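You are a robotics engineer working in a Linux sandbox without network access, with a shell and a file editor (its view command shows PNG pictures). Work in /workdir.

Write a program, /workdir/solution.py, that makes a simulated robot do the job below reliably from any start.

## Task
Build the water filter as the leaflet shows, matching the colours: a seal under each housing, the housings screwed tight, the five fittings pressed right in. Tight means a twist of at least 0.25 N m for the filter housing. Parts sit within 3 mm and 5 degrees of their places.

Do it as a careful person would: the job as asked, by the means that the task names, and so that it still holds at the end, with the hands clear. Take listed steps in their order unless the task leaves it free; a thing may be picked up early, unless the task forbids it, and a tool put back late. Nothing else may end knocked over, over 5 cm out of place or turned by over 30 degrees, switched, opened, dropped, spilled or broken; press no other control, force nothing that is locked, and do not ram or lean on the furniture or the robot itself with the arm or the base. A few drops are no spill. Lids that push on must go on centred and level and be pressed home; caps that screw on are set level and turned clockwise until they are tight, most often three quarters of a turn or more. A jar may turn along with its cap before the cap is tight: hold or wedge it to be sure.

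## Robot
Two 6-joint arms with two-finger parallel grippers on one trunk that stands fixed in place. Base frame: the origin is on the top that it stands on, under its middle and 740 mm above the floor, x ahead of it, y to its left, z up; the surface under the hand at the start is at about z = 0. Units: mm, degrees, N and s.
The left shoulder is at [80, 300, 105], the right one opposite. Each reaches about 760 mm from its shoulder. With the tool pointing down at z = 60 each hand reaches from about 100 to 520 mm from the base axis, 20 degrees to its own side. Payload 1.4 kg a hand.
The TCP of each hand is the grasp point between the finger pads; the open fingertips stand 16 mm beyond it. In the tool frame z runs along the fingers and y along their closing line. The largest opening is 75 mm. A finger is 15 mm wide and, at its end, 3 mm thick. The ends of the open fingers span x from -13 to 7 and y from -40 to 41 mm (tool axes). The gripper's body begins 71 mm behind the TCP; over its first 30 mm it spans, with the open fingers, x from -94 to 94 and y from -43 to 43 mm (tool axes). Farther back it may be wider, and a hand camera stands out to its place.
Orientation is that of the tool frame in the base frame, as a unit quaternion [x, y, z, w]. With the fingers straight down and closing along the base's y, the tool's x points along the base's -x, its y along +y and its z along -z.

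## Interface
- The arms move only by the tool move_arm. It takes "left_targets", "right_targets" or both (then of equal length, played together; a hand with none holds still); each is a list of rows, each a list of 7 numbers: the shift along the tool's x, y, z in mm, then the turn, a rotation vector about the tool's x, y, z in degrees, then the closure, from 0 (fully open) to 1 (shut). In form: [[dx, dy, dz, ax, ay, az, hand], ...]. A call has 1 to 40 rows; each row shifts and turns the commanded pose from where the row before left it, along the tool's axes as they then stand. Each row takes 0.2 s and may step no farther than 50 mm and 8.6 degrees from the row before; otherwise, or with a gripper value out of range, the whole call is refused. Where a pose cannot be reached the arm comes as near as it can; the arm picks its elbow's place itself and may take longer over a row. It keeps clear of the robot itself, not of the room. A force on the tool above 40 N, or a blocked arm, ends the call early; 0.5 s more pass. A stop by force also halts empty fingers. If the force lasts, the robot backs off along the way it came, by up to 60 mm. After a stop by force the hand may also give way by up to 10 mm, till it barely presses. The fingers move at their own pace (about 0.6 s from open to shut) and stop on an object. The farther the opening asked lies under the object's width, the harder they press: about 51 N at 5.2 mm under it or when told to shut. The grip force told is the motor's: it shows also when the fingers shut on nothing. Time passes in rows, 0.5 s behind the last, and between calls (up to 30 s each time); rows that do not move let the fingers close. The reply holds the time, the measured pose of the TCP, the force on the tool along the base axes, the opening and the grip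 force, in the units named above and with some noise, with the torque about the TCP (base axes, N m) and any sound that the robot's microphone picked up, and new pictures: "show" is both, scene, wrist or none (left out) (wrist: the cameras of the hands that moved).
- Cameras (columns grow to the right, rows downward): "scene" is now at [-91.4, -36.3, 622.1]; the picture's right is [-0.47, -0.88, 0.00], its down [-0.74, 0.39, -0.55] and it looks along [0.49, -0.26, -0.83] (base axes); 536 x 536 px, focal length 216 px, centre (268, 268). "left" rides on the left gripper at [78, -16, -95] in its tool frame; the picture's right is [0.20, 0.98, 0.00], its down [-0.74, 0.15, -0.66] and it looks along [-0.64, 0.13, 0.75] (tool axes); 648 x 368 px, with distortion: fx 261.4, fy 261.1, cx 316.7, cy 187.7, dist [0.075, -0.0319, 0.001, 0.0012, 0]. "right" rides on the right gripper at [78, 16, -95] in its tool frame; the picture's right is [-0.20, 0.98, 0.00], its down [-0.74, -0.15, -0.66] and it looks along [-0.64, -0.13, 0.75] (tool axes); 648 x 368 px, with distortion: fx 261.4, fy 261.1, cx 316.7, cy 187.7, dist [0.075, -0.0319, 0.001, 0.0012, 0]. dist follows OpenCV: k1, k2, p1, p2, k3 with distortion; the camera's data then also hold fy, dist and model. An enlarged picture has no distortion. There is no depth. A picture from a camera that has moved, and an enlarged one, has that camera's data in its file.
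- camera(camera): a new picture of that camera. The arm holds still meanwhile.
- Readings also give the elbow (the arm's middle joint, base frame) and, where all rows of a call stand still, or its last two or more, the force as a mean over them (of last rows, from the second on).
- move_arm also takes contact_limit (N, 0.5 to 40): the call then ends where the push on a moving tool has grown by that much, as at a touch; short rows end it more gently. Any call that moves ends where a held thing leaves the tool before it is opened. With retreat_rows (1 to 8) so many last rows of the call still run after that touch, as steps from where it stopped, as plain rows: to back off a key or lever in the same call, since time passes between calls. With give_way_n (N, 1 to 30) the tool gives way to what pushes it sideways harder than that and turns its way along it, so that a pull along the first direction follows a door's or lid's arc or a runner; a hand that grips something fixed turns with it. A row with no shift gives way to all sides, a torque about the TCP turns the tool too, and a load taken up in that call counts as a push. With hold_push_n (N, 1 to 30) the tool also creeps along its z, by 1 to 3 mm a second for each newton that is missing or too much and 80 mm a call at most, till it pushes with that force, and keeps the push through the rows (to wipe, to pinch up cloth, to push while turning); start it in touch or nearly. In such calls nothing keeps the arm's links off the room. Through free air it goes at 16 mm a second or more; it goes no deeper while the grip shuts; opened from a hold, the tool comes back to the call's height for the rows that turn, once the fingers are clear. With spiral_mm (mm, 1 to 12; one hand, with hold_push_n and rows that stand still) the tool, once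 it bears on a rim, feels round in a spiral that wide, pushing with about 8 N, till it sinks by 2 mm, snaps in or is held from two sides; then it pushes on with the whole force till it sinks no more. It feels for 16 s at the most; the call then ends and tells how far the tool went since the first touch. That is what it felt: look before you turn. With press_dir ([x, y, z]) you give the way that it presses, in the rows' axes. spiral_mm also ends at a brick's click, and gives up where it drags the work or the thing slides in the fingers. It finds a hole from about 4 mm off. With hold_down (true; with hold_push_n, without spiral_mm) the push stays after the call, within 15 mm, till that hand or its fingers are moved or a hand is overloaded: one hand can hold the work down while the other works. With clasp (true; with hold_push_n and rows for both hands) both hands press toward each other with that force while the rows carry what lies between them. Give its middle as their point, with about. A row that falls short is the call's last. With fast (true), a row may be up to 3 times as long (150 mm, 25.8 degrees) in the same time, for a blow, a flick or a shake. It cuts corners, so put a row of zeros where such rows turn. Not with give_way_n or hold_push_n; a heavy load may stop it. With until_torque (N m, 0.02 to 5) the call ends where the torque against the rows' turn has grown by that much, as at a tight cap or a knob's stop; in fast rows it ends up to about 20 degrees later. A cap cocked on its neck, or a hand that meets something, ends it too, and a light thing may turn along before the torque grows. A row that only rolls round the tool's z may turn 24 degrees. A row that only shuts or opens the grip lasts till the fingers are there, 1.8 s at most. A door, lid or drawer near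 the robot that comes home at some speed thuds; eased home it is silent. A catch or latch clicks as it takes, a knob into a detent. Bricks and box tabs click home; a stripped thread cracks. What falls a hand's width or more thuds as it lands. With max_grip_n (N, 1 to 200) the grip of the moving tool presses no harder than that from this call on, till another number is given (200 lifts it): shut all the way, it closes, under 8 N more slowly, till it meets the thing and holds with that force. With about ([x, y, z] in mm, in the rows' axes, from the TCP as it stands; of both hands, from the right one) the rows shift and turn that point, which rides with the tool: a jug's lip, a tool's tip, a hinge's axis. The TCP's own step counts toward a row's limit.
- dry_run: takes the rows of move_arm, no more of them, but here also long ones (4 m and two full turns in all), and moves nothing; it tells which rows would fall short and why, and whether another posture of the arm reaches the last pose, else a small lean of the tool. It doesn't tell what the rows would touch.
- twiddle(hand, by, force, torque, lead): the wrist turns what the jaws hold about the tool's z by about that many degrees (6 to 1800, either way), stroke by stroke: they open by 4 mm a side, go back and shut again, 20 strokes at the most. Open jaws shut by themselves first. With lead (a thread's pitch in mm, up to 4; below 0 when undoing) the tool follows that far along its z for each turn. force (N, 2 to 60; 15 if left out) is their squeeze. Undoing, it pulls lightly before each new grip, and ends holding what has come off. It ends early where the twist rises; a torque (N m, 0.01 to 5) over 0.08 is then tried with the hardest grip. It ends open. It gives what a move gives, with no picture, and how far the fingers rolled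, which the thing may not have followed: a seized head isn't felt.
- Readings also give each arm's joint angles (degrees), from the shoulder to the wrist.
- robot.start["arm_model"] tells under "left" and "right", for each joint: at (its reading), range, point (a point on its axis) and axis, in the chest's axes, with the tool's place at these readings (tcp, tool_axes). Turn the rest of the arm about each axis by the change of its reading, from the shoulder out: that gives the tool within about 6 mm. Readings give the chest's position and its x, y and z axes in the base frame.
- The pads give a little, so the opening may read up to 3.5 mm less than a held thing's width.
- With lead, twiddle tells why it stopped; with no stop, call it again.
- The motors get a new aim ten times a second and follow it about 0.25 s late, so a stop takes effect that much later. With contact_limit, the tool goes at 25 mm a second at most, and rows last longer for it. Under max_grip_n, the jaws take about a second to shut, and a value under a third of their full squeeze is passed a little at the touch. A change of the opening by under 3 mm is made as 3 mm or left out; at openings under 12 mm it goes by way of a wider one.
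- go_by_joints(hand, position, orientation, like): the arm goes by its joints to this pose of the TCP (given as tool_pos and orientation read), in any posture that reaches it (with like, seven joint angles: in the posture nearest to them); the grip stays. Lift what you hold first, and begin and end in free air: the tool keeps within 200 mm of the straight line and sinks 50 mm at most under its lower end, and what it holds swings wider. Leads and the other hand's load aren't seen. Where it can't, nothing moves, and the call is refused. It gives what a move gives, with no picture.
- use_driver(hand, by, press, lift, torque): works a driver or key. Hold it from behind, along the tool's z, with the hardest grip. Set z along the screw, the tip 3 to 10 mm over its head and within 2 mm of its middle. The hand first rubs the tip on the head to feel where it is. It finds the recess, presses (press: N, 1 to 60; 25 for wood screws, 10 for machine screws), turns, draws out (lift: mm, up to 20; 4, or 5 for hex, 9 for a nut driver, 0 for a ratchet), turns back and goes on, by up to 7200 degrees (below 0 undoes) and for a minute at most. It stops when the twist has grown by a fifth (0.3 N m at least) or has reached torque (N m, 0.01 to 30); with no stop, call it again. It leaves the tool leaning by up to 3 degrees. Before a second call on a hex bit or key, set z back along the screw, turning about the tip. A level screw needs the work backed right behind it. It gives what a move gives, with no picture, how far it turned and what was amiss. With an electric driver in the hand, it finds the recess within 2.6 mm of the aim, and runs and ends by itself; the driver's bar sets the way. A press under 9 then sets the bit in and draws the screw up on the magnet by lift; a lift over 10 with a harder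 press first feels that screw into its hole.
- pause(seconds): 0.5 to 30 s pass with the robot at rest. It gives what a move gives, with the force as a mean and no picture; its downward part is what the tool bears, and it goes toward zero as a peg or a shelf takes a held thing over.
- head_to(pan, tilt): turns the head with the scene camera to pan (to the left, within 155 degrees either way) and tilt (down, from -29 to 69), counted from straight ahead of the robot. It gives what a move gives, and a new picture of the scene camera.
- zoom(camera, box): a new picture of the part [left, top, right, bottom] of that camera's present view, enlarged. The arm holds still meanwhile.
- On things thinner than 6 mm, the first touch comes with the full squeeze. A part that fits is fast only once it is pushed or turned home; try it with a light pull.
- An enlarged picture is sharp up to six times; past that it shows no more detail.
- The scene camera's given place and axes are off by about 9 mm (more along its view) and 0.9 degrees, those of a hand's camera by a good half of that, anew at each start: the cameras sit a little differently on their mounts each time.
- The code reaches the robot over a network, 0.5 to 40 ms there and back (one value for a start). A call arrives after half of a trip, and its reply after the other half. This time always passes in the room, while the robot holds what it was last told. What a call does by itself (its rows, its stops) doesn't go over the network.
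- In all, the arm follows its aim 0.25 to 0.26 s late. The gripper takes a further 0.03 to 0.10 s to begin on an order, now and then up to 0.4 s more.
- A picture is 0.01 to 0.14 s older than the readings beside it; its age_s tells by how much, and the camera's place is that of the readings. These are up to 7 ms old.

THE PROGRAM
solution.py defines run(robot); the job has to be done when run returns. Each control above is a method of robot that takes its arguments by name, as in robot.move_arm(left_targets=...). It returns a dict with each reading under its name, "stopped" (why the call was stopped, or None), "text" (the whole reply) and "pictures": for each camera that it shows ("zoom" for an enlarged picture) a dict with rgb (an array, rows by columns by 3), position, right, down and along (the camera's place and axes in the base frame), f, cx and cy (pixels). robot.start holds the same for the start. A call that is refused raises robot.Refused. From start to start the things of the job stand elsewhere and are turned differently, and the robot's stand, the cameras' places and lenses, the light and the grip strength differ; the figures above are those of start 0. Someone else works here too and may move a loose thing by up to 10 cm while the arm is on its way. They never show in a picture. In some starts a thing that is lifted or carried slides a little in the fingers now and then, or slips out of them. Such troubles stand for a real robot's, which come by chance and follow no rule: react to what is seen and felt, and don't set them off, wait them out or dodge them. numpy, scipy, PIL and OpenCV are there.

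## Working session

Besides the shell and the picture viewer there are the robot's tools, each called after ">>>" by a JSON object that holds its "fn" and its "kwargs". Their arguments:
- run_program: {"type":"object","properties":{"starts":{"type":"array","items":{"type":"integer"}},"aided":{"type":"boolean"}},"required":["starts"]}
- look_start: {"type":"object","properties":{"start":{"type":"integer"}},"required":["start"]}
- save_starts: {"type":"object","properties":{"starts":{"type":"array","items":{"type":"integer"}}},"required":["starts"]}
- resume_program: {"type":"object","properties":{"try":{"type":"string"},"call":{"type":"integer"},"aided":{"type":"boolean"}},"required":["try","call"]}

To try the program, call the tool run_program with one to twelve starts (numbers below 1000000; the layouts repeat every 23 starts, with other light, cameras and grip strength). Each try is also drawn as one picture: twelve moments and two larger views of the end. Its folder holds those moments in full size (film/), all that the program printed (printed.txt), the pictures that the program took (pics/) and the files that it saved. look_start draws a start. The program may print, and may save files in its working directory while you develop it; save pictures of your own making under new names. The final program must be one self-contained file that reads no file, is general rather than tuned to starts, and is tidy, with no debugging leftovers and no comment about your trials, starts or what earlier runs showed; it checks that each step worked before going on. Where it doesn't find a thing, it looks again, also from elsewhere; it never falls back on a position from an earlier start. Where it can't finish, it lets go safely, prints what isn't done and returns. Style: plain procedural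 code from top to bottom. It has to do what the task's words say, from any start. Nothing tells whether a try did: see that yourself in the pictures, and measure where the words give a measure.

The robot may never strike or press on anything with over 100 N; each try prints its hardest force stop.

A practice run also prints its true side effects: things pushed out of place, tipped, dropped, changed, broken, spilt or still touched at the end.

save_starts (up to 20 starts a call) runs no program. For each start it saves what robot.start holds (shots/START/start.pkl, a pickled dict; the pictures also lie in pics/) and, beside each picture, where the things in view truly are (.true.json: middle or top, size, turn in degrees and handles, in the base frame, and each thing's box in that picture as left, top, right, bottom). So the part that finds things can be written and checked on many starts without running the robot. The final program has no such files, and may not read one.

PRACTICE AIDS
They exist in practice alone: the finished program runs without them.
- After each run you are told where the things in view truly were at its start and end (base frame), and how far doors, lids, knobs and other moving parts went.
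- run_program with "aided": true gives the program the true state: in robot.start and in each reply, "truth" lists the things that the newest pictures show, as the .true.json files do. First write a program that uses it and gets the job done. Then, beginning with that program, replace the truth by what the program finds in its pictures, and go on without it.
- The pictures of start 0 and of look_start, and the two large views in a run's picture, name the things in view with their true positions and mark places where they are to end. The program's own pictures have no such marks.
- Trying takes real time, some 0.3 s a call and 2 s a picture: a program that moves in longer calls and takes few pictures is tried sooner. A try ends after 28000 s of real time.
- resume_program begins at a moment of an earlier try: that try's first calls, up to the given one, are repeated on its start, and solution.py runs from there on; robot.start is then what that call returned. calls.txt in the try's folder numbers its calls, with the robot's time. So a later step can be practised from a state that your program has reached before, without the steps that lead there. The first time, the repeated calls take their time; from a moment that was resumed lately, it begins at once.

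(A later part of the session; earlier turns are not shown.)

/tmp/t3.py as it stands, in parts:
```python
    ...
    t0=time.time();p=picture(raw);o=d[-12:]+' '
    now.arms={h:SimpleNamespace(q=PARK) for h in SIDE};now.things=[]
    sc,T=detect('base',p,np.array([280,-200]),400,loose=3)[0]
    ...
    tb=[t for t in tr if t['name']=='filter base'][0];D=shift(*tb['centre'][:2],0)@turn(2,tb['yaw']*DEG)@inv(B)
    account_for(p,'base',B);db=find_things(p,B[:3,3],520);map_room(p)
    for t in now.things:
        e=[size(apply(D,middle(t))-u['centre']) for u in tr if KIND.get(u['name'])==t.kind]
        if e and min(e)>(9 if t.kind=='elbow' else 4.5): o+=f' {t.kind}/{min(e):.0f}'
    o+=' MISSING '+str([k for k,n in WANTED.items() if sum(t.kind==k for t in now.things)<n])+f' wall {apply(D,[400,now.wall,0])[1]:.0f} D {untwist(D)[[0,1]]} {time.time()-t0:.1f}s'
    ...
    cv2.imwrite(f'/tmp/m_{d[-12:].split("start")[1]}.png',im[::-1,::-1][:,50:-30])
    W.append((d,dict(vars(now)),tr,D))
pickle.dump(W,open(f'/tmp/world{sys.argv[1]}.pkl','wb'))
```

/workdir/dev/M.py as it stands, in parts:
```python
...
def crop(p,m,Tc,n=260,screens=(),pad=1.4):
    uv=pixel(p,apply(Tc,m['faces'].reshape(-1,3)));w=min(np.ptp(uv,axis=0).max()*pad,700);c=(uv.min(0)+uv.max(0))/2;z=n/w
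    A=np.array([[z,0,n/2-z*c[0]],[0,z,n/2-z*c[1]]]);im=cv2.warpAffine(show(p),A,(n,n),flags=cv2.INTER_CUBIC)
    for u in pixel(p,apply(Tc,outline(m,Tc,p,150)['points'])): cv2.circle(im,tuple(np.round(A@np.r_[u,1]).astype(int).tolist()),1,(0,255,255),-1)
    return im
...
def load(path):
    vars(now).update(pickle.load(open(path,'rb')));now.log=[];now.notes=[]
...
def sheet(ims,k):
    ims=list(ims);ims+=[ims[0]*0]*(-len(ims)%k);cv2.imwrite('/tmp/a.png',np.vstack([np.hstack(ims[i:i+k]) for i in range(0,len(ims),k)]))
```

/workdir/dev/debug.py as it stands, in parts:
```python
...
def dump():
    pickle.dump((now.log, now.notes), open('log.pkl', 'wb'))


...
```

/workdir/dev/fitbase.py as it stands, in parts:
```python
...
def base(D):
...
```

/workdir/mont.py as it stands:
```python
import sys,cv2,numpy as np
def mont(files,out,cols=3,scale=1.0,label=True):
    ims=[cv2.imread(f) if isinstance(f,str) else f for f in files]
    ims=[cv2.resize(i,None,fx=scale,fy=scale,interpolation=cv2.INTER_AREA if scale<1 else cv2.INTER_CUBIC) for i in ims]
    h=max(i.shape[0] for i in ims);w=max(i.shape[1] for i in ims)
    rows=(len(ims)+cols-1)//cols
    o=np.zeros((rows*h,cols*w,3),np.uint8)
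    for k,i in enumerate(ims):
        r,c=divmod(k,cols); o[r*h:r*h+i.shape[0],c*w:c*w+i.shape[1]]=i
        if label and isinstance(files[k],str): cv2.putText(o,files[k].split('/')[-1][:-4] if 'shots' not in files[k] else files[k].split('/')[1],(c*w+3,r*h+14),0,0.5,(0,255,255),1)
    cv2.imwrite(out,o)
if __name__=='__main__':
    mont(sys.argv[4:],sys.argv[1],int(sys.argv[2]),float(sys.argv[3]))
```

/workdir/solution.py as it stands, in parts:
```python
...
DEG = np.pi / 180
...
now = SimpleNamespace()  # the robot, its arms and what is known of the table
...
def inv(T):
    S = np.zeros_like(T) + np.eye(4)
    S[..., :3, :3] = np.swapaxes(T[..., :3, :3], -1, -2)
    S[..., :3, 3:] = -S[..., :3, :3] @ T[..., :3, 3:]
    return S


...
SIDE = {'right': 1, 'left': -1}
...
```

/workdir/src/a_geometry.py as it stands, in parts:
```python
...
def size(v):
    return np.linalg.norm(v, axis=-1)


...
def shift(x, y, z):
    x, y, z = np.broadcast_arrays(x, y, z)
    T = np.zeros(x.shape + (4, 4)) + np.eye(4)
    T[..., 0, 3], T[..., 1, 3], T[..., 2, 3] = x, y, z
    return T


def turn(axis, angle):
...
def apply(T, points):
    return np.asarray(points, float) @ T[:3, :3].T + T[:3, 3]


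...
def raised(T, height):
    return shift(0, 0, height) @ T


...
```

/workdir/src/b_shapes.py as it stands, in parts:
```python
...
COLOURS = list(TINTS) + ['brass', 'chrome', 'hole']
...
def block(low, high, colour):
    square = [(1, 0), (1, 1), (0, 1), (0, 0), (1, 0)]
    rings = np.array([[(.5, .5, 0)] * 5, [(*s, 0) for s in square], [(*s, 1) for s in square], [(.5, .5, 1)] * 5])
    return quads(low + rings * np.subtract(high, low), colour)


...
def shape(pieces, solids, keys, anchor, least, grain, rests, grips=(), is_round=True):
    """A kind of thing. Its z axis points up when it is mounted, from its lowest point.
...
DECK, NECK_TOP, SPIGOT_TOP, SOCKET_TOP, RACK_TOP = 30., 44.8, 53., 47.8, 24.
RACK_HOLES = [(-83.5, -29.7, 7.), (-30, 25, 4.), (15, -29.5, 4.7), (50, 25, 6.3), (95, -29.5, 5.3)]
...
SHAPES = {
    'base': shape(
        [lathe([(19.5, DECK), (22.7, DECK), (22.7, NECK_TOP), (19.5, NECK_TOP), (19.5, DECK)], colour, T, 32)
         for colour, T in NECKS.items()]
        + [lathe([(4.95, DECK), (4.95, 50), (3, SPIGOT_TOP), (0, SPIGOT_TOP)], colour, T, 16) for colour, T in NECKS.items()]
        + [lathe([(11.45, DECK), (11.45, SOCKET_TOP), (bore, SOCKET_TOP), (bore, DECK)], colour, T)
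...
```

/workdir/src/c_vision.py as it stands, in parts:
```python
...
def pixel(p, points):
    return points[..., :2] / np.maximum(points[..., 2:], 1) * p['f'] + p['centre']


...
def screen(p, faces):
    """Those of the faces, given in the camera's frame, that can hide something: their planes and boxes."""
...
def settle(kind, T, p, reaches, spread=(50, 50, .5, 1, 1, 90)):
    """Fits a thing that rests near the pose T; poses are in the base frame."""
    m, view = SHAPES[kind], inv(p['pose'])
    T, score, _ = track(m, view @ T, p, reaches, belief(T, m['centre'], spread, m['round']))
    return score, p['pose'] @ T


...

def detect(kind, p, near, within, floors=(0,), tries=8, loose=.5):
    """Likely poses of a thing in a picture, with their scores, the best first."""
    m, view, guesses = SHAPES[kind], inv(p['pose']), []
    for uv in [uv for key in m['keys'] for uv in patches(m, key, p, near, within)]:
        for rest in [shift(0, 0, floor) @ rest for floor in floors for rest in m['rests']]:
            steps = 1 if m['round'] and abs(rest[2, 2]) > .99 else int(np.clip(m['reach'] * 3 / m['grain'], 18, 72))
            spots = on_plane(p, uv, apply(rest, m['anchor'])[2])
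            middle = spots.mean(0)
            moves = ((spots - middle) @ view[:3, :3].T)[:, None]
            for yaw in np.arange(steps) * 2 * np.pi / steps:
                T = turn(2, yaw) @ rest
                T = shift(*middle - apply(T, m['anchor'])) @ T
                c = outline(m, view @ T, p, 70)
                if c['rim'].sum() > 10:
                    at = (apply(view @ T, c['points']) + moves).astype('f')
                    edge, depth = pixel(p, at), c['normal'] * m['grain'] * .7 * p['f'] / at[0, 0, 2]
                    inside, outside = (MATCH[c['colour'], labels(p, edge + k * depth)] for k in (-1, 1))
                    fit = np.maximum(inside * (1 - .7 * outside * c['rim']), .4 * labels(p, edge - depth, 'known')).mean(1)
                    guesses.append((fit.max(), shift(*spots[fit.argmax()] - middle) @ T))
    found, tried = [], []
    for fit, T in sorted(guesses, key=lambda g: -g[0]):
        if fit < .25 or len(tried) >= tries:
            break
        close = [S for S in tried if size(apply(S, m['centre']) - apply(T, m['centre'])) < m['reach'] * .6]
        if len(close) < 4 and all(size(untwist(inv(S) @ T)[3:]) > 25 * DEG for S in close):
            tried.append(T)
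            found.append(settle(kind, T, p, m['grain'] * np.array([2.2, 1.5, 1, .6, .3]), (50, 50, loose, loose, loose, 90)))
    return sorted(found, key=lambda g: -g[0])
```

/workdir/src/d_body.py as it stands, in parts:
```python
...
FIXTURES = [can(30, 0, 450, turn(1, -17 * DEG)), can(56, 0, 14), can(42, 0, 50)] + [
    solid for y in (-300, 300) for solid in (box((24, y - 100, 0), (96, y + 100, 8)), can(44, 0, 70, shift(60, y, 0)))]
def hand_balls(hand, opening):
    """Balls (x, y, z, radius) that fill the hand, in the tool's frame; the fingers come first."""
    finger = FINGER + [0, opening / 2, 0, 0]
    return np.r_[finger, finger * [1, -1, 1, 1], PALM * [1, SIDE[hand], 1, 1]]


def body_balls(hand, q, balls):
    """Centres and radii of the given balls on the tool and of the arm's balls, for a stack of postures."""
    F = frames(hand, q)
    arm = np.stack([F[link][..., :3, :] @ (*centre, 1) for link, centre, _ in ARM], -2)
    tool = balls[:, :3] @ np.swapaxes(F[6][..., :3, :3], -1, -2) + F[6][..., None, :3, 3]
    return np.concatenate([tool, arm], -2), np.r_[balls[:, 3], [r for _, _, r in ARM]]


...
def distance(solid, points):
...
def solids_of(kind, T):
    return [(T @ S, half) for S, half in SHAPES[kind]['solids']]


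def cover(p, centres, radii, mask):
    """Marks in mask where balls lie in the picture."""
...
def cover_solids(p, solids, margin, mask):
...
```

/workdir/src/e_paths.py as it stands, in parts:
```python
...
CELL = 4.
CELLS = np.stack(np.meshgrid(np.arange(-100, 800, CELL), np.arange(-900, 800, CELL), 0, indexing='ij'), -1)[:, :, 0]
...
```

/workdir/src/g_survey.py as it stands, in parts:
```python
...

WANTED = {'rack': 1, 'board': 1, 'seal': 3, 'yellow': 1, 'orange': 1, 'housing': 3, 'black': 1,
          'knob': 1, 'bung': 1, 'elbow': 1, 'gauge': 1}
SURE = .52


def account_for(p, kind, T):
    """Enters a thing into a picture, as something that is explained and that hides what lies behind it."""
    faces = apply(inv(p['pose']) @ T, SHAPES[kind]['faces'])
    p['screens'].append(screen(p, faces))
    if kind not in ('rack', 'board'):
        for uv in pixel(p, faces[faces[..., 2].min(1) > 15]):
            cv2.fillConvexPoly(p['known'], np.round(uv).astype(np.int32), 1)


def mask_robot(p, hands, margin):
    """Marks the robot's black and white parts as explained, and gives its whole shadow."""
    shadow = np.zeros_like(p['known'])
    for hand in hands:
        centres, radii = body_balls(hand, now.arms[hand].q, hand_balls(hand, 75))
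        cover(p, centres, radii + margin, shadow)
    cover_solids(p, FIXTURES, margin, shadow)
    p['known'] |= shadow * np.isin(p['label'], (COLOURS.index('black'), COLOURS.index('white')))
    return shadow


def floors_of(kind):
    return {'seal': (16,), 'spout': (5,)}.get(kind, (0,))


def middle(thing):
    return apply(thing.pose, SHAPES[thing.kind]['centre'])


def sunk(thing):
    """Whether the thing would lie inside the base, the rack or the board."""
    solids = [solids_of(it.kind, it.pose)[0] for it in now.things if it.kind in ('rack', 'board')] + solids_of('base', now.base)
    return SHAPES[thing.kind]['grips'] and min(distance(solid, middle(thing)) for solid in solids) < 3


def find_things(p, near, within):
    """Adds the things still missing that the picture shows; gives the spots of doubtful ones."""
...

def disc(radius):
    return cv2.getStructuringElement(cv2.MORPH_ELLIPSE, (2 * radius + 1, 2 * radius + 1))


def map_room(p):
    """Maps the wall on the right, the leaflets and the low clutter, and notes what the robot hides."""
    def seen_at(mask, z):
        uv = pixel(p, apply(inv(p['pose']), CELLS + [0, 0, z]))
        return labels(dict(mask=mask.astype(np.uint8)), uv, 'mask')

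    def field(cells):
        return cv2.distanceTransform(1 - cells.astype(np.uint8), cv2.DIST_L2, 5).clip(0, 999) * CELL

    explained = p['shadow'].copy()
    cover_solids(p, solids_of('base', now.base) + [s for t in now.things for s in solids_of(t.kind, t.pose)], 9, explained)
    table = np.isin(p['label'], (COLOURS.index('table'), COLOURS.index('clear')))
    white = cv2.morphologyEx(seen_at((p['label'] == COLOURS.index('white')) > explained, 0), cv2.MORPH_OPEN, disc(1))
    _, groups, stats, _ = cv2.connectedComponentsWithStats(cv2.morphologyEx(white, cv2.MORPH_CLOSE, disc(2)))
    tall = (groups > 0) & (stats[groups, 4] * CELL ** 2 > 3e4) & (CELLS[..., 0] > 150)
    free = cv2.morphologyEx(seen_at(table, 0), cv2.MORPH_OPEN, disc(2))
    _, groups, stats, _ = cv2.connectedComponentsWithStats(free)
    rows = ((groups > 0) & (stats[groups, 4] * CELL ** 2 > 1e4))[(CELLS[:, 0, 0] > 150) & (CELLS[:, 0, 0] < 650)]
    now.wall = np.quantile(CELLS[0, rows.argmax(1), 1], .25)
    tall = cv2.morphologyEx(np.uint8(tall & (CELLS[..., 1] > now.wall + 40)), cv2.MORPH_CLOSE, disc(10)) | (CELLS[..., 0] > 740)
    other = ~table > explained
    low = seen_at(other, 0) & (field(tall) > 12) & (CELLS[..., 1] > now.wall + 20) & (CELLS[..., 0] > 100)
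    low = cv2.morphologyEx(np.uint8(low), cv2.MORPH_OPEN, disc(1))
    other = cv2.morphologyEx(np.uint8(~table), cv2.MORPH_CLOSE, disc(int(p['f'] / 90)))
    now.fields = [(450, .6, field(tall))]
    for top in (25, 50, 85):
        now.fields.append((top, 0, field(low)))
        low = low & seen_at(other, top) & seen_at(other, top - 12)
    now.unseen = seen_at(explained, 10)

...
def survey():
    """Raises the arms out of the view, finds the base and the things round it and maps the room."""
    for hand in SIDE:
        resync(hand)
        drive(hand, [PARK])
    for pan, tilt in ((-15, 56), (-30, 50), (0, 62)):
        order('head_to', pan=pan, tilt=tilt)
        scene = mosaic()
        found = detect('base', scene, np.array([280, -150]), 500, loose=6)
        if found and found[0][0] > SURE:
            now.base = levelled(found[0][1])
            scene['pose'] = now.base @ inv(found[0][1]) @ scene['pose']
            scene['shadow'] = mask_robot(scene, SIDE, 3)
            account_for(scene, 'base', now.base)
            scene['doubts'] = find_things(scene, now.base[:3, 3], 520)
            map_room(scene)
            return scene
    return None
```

```bash
cd /workdir && cp -r src /tmp/src_old2 && python - <<'E'
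import re
s=open('src/g_survey.py').read()
a=s.index("WANTED = ");b=s.index("def disc(radius)")
new='''WANTED = {'rack': 1, 'board': 1, 'seal': 3, 'yellow': 1, 'orange': 1, 'housing': 3, 'black': 1,
          'knob': 1, 'bung': 1, 'elbow': 1, 'gauge': 1, 'spout': 1}
SURE = .52
DECK_FACES = block((-135, -68, 0), (135, 68, DECK - 1), 'white')[0]


def things_of(*kinds):
    return [thing for thing in now.things if thing.kind in kinds]


def missing():
    return [kind for kind, count in WANTED.items() if len(things_of(kind)) < count]


def middle(thing):
    return apply(thing.pose, SHAPES[thing.kind]['centre'])


def account_for(p, kind, T):
    """Enters a thing into a picture, as something that is explained and that hides what lies behind it."""
    faces = apply(inv(p['pose']) @ T, SHAPES[kind]['faces'])
    p['screens'].append(screen(p, faces))
    if kind == 'base':
        p['screens'].append(screen(p, apply(inv(p['pose']) @ T, DECK_FACES)))
    if kind not in ('rack', 'board'):
        for uv in pixel(p, faces[faces[..., 2].min(1) > 15]):
            cv2.fillConvexPoly(p['known'], np.round(uv).astype(np.int32), 1)


def mask_robot(p, hands, margin):
    """Marks the robot's black and white parts as explained, and gives its whole shadow."""
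    shadow = np.zeros_like(p['known'])
    for hand in hands:
        centres, radii = body_balls(hand, now.arms[hand].q, hand_balls(hand, 75))
        cover(p, centres, radii + margin, shadow)
    cover_solids(p, FIXTURES, margin, shadow)
    p['known'] |= shadow * np.isin(p['label'], (COLOURS.index('black'), COLOURS.index('white')))
    return shadow


def plausible(kind, T, but=None):
    """Whether a thing can lie like this: in the room, on something and inside nothing."""
    dots, centre = apply(T, SHAPES[kind]['dots']), apply(T, SHAPES[kind]['centre'])
    others = [thing for thing in now.things if thing is not but and thing.pose is not None]
    solids = FIXTURES + solids_of('base', now.base) + [solid for it in others for solid in solids_of(it.kind, it.pose)]
    gap = np.min([distance(solid, dots) for solid in solids], 0)
    i, j = np.clip((centre - CELLS[0, 0])[:2] // CELL, 0, np.array(CELLS.shape[:2]) - 1).astype(int)
    return (centre[0] > 0 and centre[1] > now.wall and all(field[i, j] > 0 for _, _, field in now.fields[:1])
            and (gap < -3).mean() < .25 and min(dots[:, 2].min(), gap.min()) < 6
            and all(size(centre - middle(it)) > 45 for it in others if it.kind == kind))


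def candidates(kind, p, near, within, floors):
    """Likely poses of a thing, with their scores, the best first."""
    found = detect(kind, p, near, within, {'seal': (16, *floors), 'rack': (0,), 'board': (0,)}.get(kind, floors), 5 + 5 * WANTED[kind])
    if kind == 'rack':
        found += [settle(kind, T @ turn(2, np.pi), p, [5, 3, 2]) for _, T in found[:1]]
    if kind == 'spout':
        found += [settle(kind, rack.pose @ shift(*RACK_HOLES[0][:2], 8.5) @ turn(2, yaw * DEG) @ turn(0, 3 * DEG), p,
                         [6, 4, 2.5, 1.5], (1.5, 1.5, 1, 2, 2, 8)) for rack in things_of('rack') for yaw in range(0, 360, 15)]
    return sorted(found, key=lambda fit: -fit[0])


def find_things(p, near, within, floors=(0,)):
    """Adds the missing things that the picture shows, and notes where it shows something like them."""
    for kind in missing():
        for score, T in candidates(kind, p, near, within, floors):
            if kind in missing() and score > .3 and plausible(kind, T):
                print('  cand', kind, f'{score:.2f}', apply(T, SHAPES[kind]['centre']), T[:3, 2], T[:3, 0]) if score > SURE or kind == 'spout' else 0  #dbg
                if score > SURE:
                    now.things.append(SimpleNamespace(kind=kind, pose=T, seat=None, trouble=dict.fromkeys(SIDE, 0)))
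                    account_for(p, kind, T)
                else:
                    now.hints.append((kind, apply(T, SHAPES[kind]['centre']), 25))


'''
s=s[:a]+new+s[b:]
s=s.replace('''    explained = p['shadow'].copy()
''','''    explained = p['shadow']
''')
s=s.replace('''    tall = cv2.morphologyEx(np.uint8(tall & (CELLS[..., 1] > now.wall + 40)), cv2.MORPH_CLOSE, disc(10)) | (CELLS[..., 0] > 740)
''','''    sheets = cv2.morphologyEx(np.uint8(tall & (CELLS[..., 1] > now.wall + 40)), cv2.MORPH_CLOSE, disc(10))
    count, groups = cv2.connectedComponents(sheets)
    tall = CELLS[..., 0] > 740
    for i, j in (np.nonzero(groups == k) for k in range(1, count)):
        foot = j[i < i.min() + 12]
        tall[i.min():, foot.min():foot.max() + 1] = True
''')
s=s.replace("(field(tall) > 12)","(field(tall | sheets) > 12)")
s=s.replace("scene['doubts'] = find_things(scene, now.base[:3, 3], 520)","find_things(scene, now.base[:3, 3], 520)")
open('src/g_survey.py','w').write(s)
s=open('/tmp/t3.py').read()
s=s.replace("now.things=[]","now.things=[];now.hints=[];now.wall=-900;now.fields=[]").replace("db=find_things(p,B[:3,3],520)","find_things(p,B[:3,3],520);db=[h[:2] for h in now.hints]")
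open('/tmp/t3.py','w').write(s)
E
(OMP_NUM_THREADS=1 python /tmp/t3.py 0 > /tmp/o0.txt 2>&1 & OMP_NUM_THREADS=1 python /tmp/t3.py 1 > /tmp/o1.txt 2>&1; wait; cat /tmp/o0.txt /tmp/o1.txt | grep -E "spout|rack|board|MISS|Error|File" | cut -c1-170)
```

```text
  cand rack 0.86 [ 369.07 -527.67   12.05] [0.   0.01 1.  ] [ 1.   -0.01 -0.  ]
  cand board 0.77 [ 424.62 -313.76    2.26] [ 0.02 -0.    1.  ] [0. 1. 0.]
  cand spout 0.72 [ 283.28 -557.14   34.2 ] [-0.05  0.02  1.  ] [-0.   -1.    0.02]
s/008_start0  spout/50 MISSING [] wall -645 D [ 1.68 -2.47] 13.1s []
  cand rack 0.89 [ 387.54 -530.74   11.92] [0.   0.01 1.  ] [ 0.99  0.12 -0.  ]
  cand board 0.79 [ 418.97 -238.44    2.31] [0.03 0.   1.  ] [ 0.03 -1.    0.  ]
  cand spout 0.76 [ 306.35 -571.37   34.32] [-0.05  0.01  1.  ] [ 0.13 -0.99  0.02]
s/008_start2  spout/50 MISSING ['gauge'] wall -644 D [12.07 -3.06] 16.4s []
  cand rack 0.84 [ 354.84 -330.44   12.44] [0.01 0.02 1.  ] [ 0.99 -0.16 -0.01]
  cand board 0.79 [ 420.2  -109.26    2.17] [0.04 0.   1.  ] [ 0.01 -1.    0.  ]
  cand spout 0.77 [ 265.31 -346.48   34.59] [-0.04  0.01  1.  ] [-0.15 -0.99  0.01]
s/009_start1  seal/21 seal/21 knob/11 spout/49 MISSING ['gauge'] wall -446 D [ 7.7  -2.22] 12.9s []
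  cand rack 0.92 [ 357.46 -371.78   11.93] [0.   0.01 1.  ] [ 0.98  0.2  -0.  ]
  cand board 0.75 [ 422.05 -157.95    2.24] [0.03 0.   1.  ] [-0.  1. -0.]
  cand spout 0.68 [ 279.28 -418.23   33.83] [-0.05 -0.    1.  ] [ 0.21 -0.98  0.01]
/009_start12  spout/50 MISSING ['elbow'] wall -495 D [ 5.77 -6.04] 13.8s [('elbow', array([ 430., -432.])), ('elbow', array([ 429., -432.]))]
  cand rack 0.90 [ 367.25 -524.11   11.94] [0.   0.01 1.  ] [ 1.   -0.03 -0.  ]
  cand board 0.81 [ 410.19 -321.22    2.19] [ 0.03 -0.    1.  ] [0. 1. 0.]
  cand spout 0.75 [ 280.7  -551.87   33.89] [-0.05  0.02  1.  ] [-0.02 -1.    0.01]
/009_start17  seal/22 spout/51 MISSING ['orange', 'housing', 'gauge'] wall -645 D [-3.06 -8.62] 10.8s [('orange', array([488., -18.])), ('housing', array([409., -19.])), 
  cand rack 0.87 [ 374.15 -442.13   12.04] [0.   0.01 1.  ] [ 1.    0.03 -0.  ]
  cand board 0.76 [ 383.23 -427.54    2.49] [-0.  0.  1.] [1.   0.03 0.  ]
  cand spout 0.76 [ 289.49 -474.1    34.29] [-0.05  0.02  1.  ] [-0.78 -0.63 -0.03]
/009_start20  spout/49 MISSING ['seal', 'elbow', 'gauge'] wall -548 D [-3.27 16.23] 13.5s [('elbow', array([ 354., -545.]))]
  cand rack 0.84 [ 372.6  -377.11   12.24] [0.01 0.02 1.  ] [ 1.    0.   -0.01]
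  cand board 0.56 [ 414.06 -157.71    2.47] [0.02 0.   1.  ] [ 0.03  1.   -0.  ]
  cand spout 0.73 [ 287.18 -407.47   34.74] [-0.04  0.    1.  ] [ 0.01 -1.    0.  ]
s/009_start3  seal/21 spout/49 MISSING ['knob', 'bung'] wall -494 D [ 1.03 -0.6 ] 10.9s [('knob', array([ 403., -303.])), ('knob', array([ 402., -302.])), ('knob', array(
  cand rack 0.88 [ 390.36 -314.55   12.18] [0.   0.02 1.  ] [ 1.    0.09 -0.01]
  cand board 0.74 [ 433.45 -101.69    2.24] [0.03 0.   1.  ] [-0.02  1.   -0.  ]
  cand spout 0.68 [ 307.68 -352.36   34.49] [-0.04  0.01  1.  ] [ 0.1  -1.    0.01]
/008_start13  seal/21 spout/49 MISSING ['orange'] wall -448 D [ 4.51 -1.  ] 13.8s [('orange', array([378.,  76.])), ('orange', array([368.,  79.]))]
  cand rack 0.66 [ 238.89 -349.83   11.57] [0.05 0.02 1.  ] [ 1.    0.07 -0.05]
  cand board 0.75 [ 409.73 -142.72    2.27] [ 0.04 -0.    1.  ] [0.04 1.   0.  ]
  cand spout 0.44 [ 159.12 -384.82   37.84] [-0.04  0.03  1.  ] [ 0.09 -1.    0.03]
  cand spout 0.42 [ 157.5  -383.51   37.41] [-0.    0.03  1.  ] [-0.69 -0.72  0.02]
  cand spout 0.41 [ 159.68 -384.39   37.8 ] [-0.04  0.    1.  ] [ 0.31 -0.95  0.02]
  cand spout 0.36 [ 158.94 -383.54   37.57] [-0.04  0.01  1.  ] [-0.24 -0.97 -0.  ]
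  cand spout 0.31 [ 159.97 -384.95   37.68] [-0.05  0.02  1.  ] [ 0.61 -0.79  0.04]
  cand spout 0.31 [ 157.7  -383.56   37.42] [-0.    0.05  1.  ] [-0.4  -0.91  0.05]
  cand spout 0.30 [ 158.07 -383.61   37.51] [0.02 0.05 1.  ] [-0.82 -0.57  0.04]
s/008_start4  seal/21 MISSING ['spout'] wall -446 D [ 3.64 10.37] 16.6s [('spout', array([ 159., -385.])), ('spout', array([ 157., -384.])), ('spout', array([ 160., -384.
  cand rack 0.87 [ 369.65 -532.19   11.86] [0.   0.01 1.  ] [ 1.   -0.01 -0.  ]
  cand board 0.80 [ 443.03 -336.97    2.23] [ 0.03 -0.    1.  ] [0.04 1.   0.  ]
  cand spout 0.72 [ 283.62 -561.3    34.01] [-0.05  0.02  1.  ] [-0.01 -1.    0.02]
/009_start10  spout/51 MISSING [] wall -641 D [-1.62 -0.79] 11.3s []
  cand rack 0.82 [ 376.55 -348.33   12.34] [0.01 0.01 1.  ] [ 0.99 -0.11 -0.01]
  cand board 0.75 [ 444.16 -148.92    2.3 ] [0.02 0.   1.  ] [-0.02  1.    0.  ]
  cand spout 0.56 [ 288.13 -368.55   34.68] [-0.05  0.02  1.  ] [-0.16 -0.99  0.01]
/009_start14  seal/22 bung/5 spout/48 MISSING [] wall -444 D [7.56 3.1 ] 14.1s []
  cand rack 0.88 [ 356.96 -320.62   12.11] [-0.    0.02  1.  ] [ 1.    0.08 -0.  ]
  cand board 0.75 [425.94 -87.07   2.25] [0.02 0.   1.  ] [-0.02 -1.    0.  ]
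  cand spout 0.64 [ 274.01 -356.92   34.12] [-0.07  0.01  1.  ] [-0.72 -0.69 -0.04]
/009_start19  seal/22 seal/23 spout/49 MISSING ['gauge'] wall -449 D [-8.08 -6.18] 12.4s []
  cand rack 0.87 [ 380.31 -337.71   12.2 ] [0.   0.02 1.  ] [ 1. -0. -0.]
  cand board 0.77 [ 433.85 -123.32    2.3 ] [ 0.02 -0.    1.  ] [-0.01  1.    0.  ]
  cand spout 0.73 [ 295.01 -367.66   34.35] [-0.05  0.02  1.  ] [ 0.01 -1.    0.02]
/009_start22  seal/22 seal/22 knob/8 spout/50 MISSING [] wall -444 D [-5.99  9.53] 17.2s []
  cand rack 0.85 [ 365.28 -321.58   12.38] [0.   0.02 1.  ] [ 1.   -0.01 -0.  ]
  cand board 0.72 [ 405.78 -110.53    2.3 ] [ 0.03 -0.    1.  ] [-0.06 -1.   -0.  ]
  cand spout 0.73 [ 279.39 -350.79   34.56] [-0.05  0.    1.  ] [-0.01 -1.    0.  ]
s/009_start8  seal/21 spout/49 MISSING ['gauge'] wall -444 D [ 5.38 -8.86] 12.0s []
```

```bash
cd /workdir && python - <<'E'
s=open('src/g_survey.py').read()
s=s.replace('''    gap = np.min([distance(solid, dots) for solid in solids], 0)
''','''    gap = np.min([distance(solid, np.r_[[centre], dots]) for solid in solids], 0)
''').replace("and (gap < -3).mean() < .25 and min","and gap[0] > 0 and min")
open('src/g_survey.py','w').write(s)
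s=open('/tmp/t3.py').read()
s=s.replace("if e and min(e)>","if e and t.kind!='spout' and min(e)>").replace("W=[]","W=[];IM=[]").replace("    W.append(","    IM+=[crop(p,SHAPES['spout'],inv(p['pose'])@t.pose,240) for t in things_of('spout')]\n    W.append(")
s+="pickle.dump(IM,open(f'/tmp/im{sys.argv[1]}.pkl','wb'))\n"
open('/tmp/t3.py','w').write(s)
E
(OMP_NUM_THREADS=1 python /tmp/t3.py 0 > /tmp/o0.txt 2>&1 & OMP_NUM_THREADS=1 python /tmp/t3.py 1 > /tmp/o1.txt 2>&1; wait; cat /tmp/o0.txt /tmp/o1.txt | grep -E "MISS|Error|File" | cut -c1-110); python - <<'E'
exec(open('/workdir/dev/M.py').read())
sheet(pickle.load(open('/tmp/im0.pkl','rb'))+pickle.load(open('/tmp/im1.pkl','rb')),5)
E
```

```text
s/008_start0  MISSING [] wall -645 D [ 1.68 -2.47] 10.9s []
s/008_start2  MISSING ['gauge'] wall -644 D [12.07 -3.06] 14.2s []
s/009_start1  knob/11 MISSING ['seal', 'gauge'] wall -446 D [ 7.7  -2.22] 13.9s []
/009_start12  MISSING ['elbow'] wall -495 D [ 5.77 -6.04] 12.4s [('elbow', array([ 430., -432.])), ('elbow', a
/009_start17  MISSING ['seal', 'orange', 'housing', 'gauge'] wall -645 D [-3.06 -8.62] 11.2s [('orange', array
/009_start20  MISSING ['elbow', 'gauge'] wall -548 D [-3.27 16.23] 12.0s [('elbow', array([ 354., -545.]))]
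s/009_start3  MISSING ['seal', 'knob', 'bung'] wall -494 D [ 1.03 -0.6 ] 11.1s [('knob', array([ 403., -303.])
/008_start13  MISSING ['seal', 'orange'] wall -448 D [ 4.51 -1.  ] 12.0s [('orange', array([368.,  79.]))]
s/008_start4  MISSING ['seal', 'spout'] wall -446 D [ 3.64 10.37] 13.1s [('spout', array([ 159., -385.])), ('s
/009_start10  MISSING [] wall -641 D [-1.62 -0.79] 11.7s []
/009_start14  bung/5 MISSING ['seal'] wall -444 D [7.56 3.1 ] 14.4s []
/009_start19  MISSING ['seal', 'gauge'] wall -449 D [-8.08 -6.18] 13.1s []
/009_start22  knob/8 MISSING ['seal'] wall -444 D [-5.99  9.53] 16.8s []
s/009_start8  MISSING ['seal', 'gauge'] wall -444 D [ 5.38 -8.86] 12.5s []
```

```bash
cd /workdir && python - <<'E'
s=open('src/g_survey.py').read()
a=s.index("def candidates(");b=s.index("def disc(radius)")
s=s[:a]+'''def candidates(kind, p, near, within):
    """Likely poses of a thing with their scores, for one height of what it lies on after the other."""
    if kind == 'spout':
        yield [settle(kind, rack.pose @ shift(*RACK_HOLES[0][:2], 8.5) @ turn(2, yaw * DEG) @ turn(0, 3 * DEG), p,
                      [6, 4, 2.5, 1.5], (1.5, 1.5, 1, 2, 2, 8)) for rack in things_of('rack') for yaw in range(0, 360, 15)]
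    for floor in {'seal': (16, 0, DECK), 'rack': (0,), 'board': (0,)}.get(kind, (0, 27)):
        found = detect(kind, p, near, within, floor, 5 + 5 * WANTED[kind], 1 if floor < 20 else 5)
        yield found + [settle(kind, T @ turn(2, np.pi), p, [5, 3, 2]) for _, T in found[:kind == 'rack']]


def find_things(p, near, within):
    """Adds the missing things that the picture shows, and notes where it shows something like them."""
    for kind in missing():
        for fits in candidates(kind, p, near, within):
            for score, T in sorted(fits, key=lambda fit: -fit[0]):
                if kind in missing() and score > .3 and plausible(kind, T):
                    print('  found', kind, f'{score:.2f}', apply(T, SHAPES[kind]['centre']), T[:3, 2]) if score > SURE else 0  #dbg
                    if score > SURE:
                        now.things.append(SimpleNamespace(kind=kind, pose=T, seat=None, trouble=dict.fromkeys(SIDE, 0)))
                        account_for(p, kind, T)
                    else:
                        now.hints.append((kind, apply(T, SHAPES[kind]['centre']), 25))
            if kind not in missing():
                break


'''+s[b:]
open('src/g_survey.py','w').write(s)
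s=open('src/c_vision.py').read()
s=s.replace("floors=(0,), tries","floor=0, tries").replace("for rest in [shift(0, 0, floor) @ rest for floor in floors for rest in m['rests']]:","for rest in raised(np.array(m['rests']), floor):")
open('src/c_vision.py','w').write(s)
E
(OMP_NUM_THREADS=1 python /tmp/t3.py 0 > /tmp/o0.txt 2>&1 & OMP_NUM_THREADS=1 python /tmp/t3.py 1 > /tmp/o1.txt 2>&1; wait; cat /tmp/o0.txt /tmp/o1.txt | grep -E "MISS|Error|File" | cut -c1-110); python - <<'E'
exec(open('/workdir/dev/M.py').read())
sheet(pickle.load(open('/tmp/im0.pkl','rb'))+pickle.load(open('/tmp/im1.pkl','rb')),5)
E
```

```text
s/008_start0  MISSING [] wall -645 D [ 1.68 -2.47] 10.8s []
s/008_start2  MISSING ['gauge'] wall -644 D [12.07 -3.06] 24.7s [('gauge', array([ 297., -306.]))]
s/009_start1  knob/11 MISSING ['gauge'] wall -446 D [ 7.7  -2.22] 21.7s [('gauge', array([ 304., -112.])), ('g
/009_start12  MISSING ['elbow'] wall -495 D [ 5.77 -6.04] 13.6s [('elbow', array([ 430., -432.])), ('elbow', a
/009_start17  MISSING ['orange', 'housing', 'gauge'] wall -645 D [-3.06 -8.62] 15.4s [('orange', array([489., 
/009_start20  MISSING ['elbow', 'gauge'] wall -548 D [-3.27 16.23] 20.5s [('elbow', array([ 354., -545.])), ('
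s/009_start3  MISSING ['knob', 'bung'] wall -494 D [ 1.03 -0.6 ] 11.5s [('knob', array([ 402., -302.])), ('kno
/008_start13  MISSING ['orange'] wall -448 D [ 4.51 -1.  ] 13.2s [('orange', array([367.,  79.]))]
s/008_start4  MISSING ['spout'] wall -446 D [ 3.64 10.37] 14.8s [('spout', array([ 160., -384.])), ('spout', a
/009_start10  MISSING [] wall -641 D [-1.62 -0.79] 12.0s []
/009_start14  bung/5 MISSING [] wall -444 D [7.56 3.1 ] 14.5s []
/009_start19  MISSING ['gauge'] wall -449 D [-8.08 -6.18] 17.0s [('gauge', array([ 186., -169.]))]
/009_start22  knob/8 MISSING [] wall -444 D [-5.99  9.53] 14.9s []
s/009_start8  MISSING ['gauge'] wall -444 D [ 5.38 -8.86] 19.0s []
```

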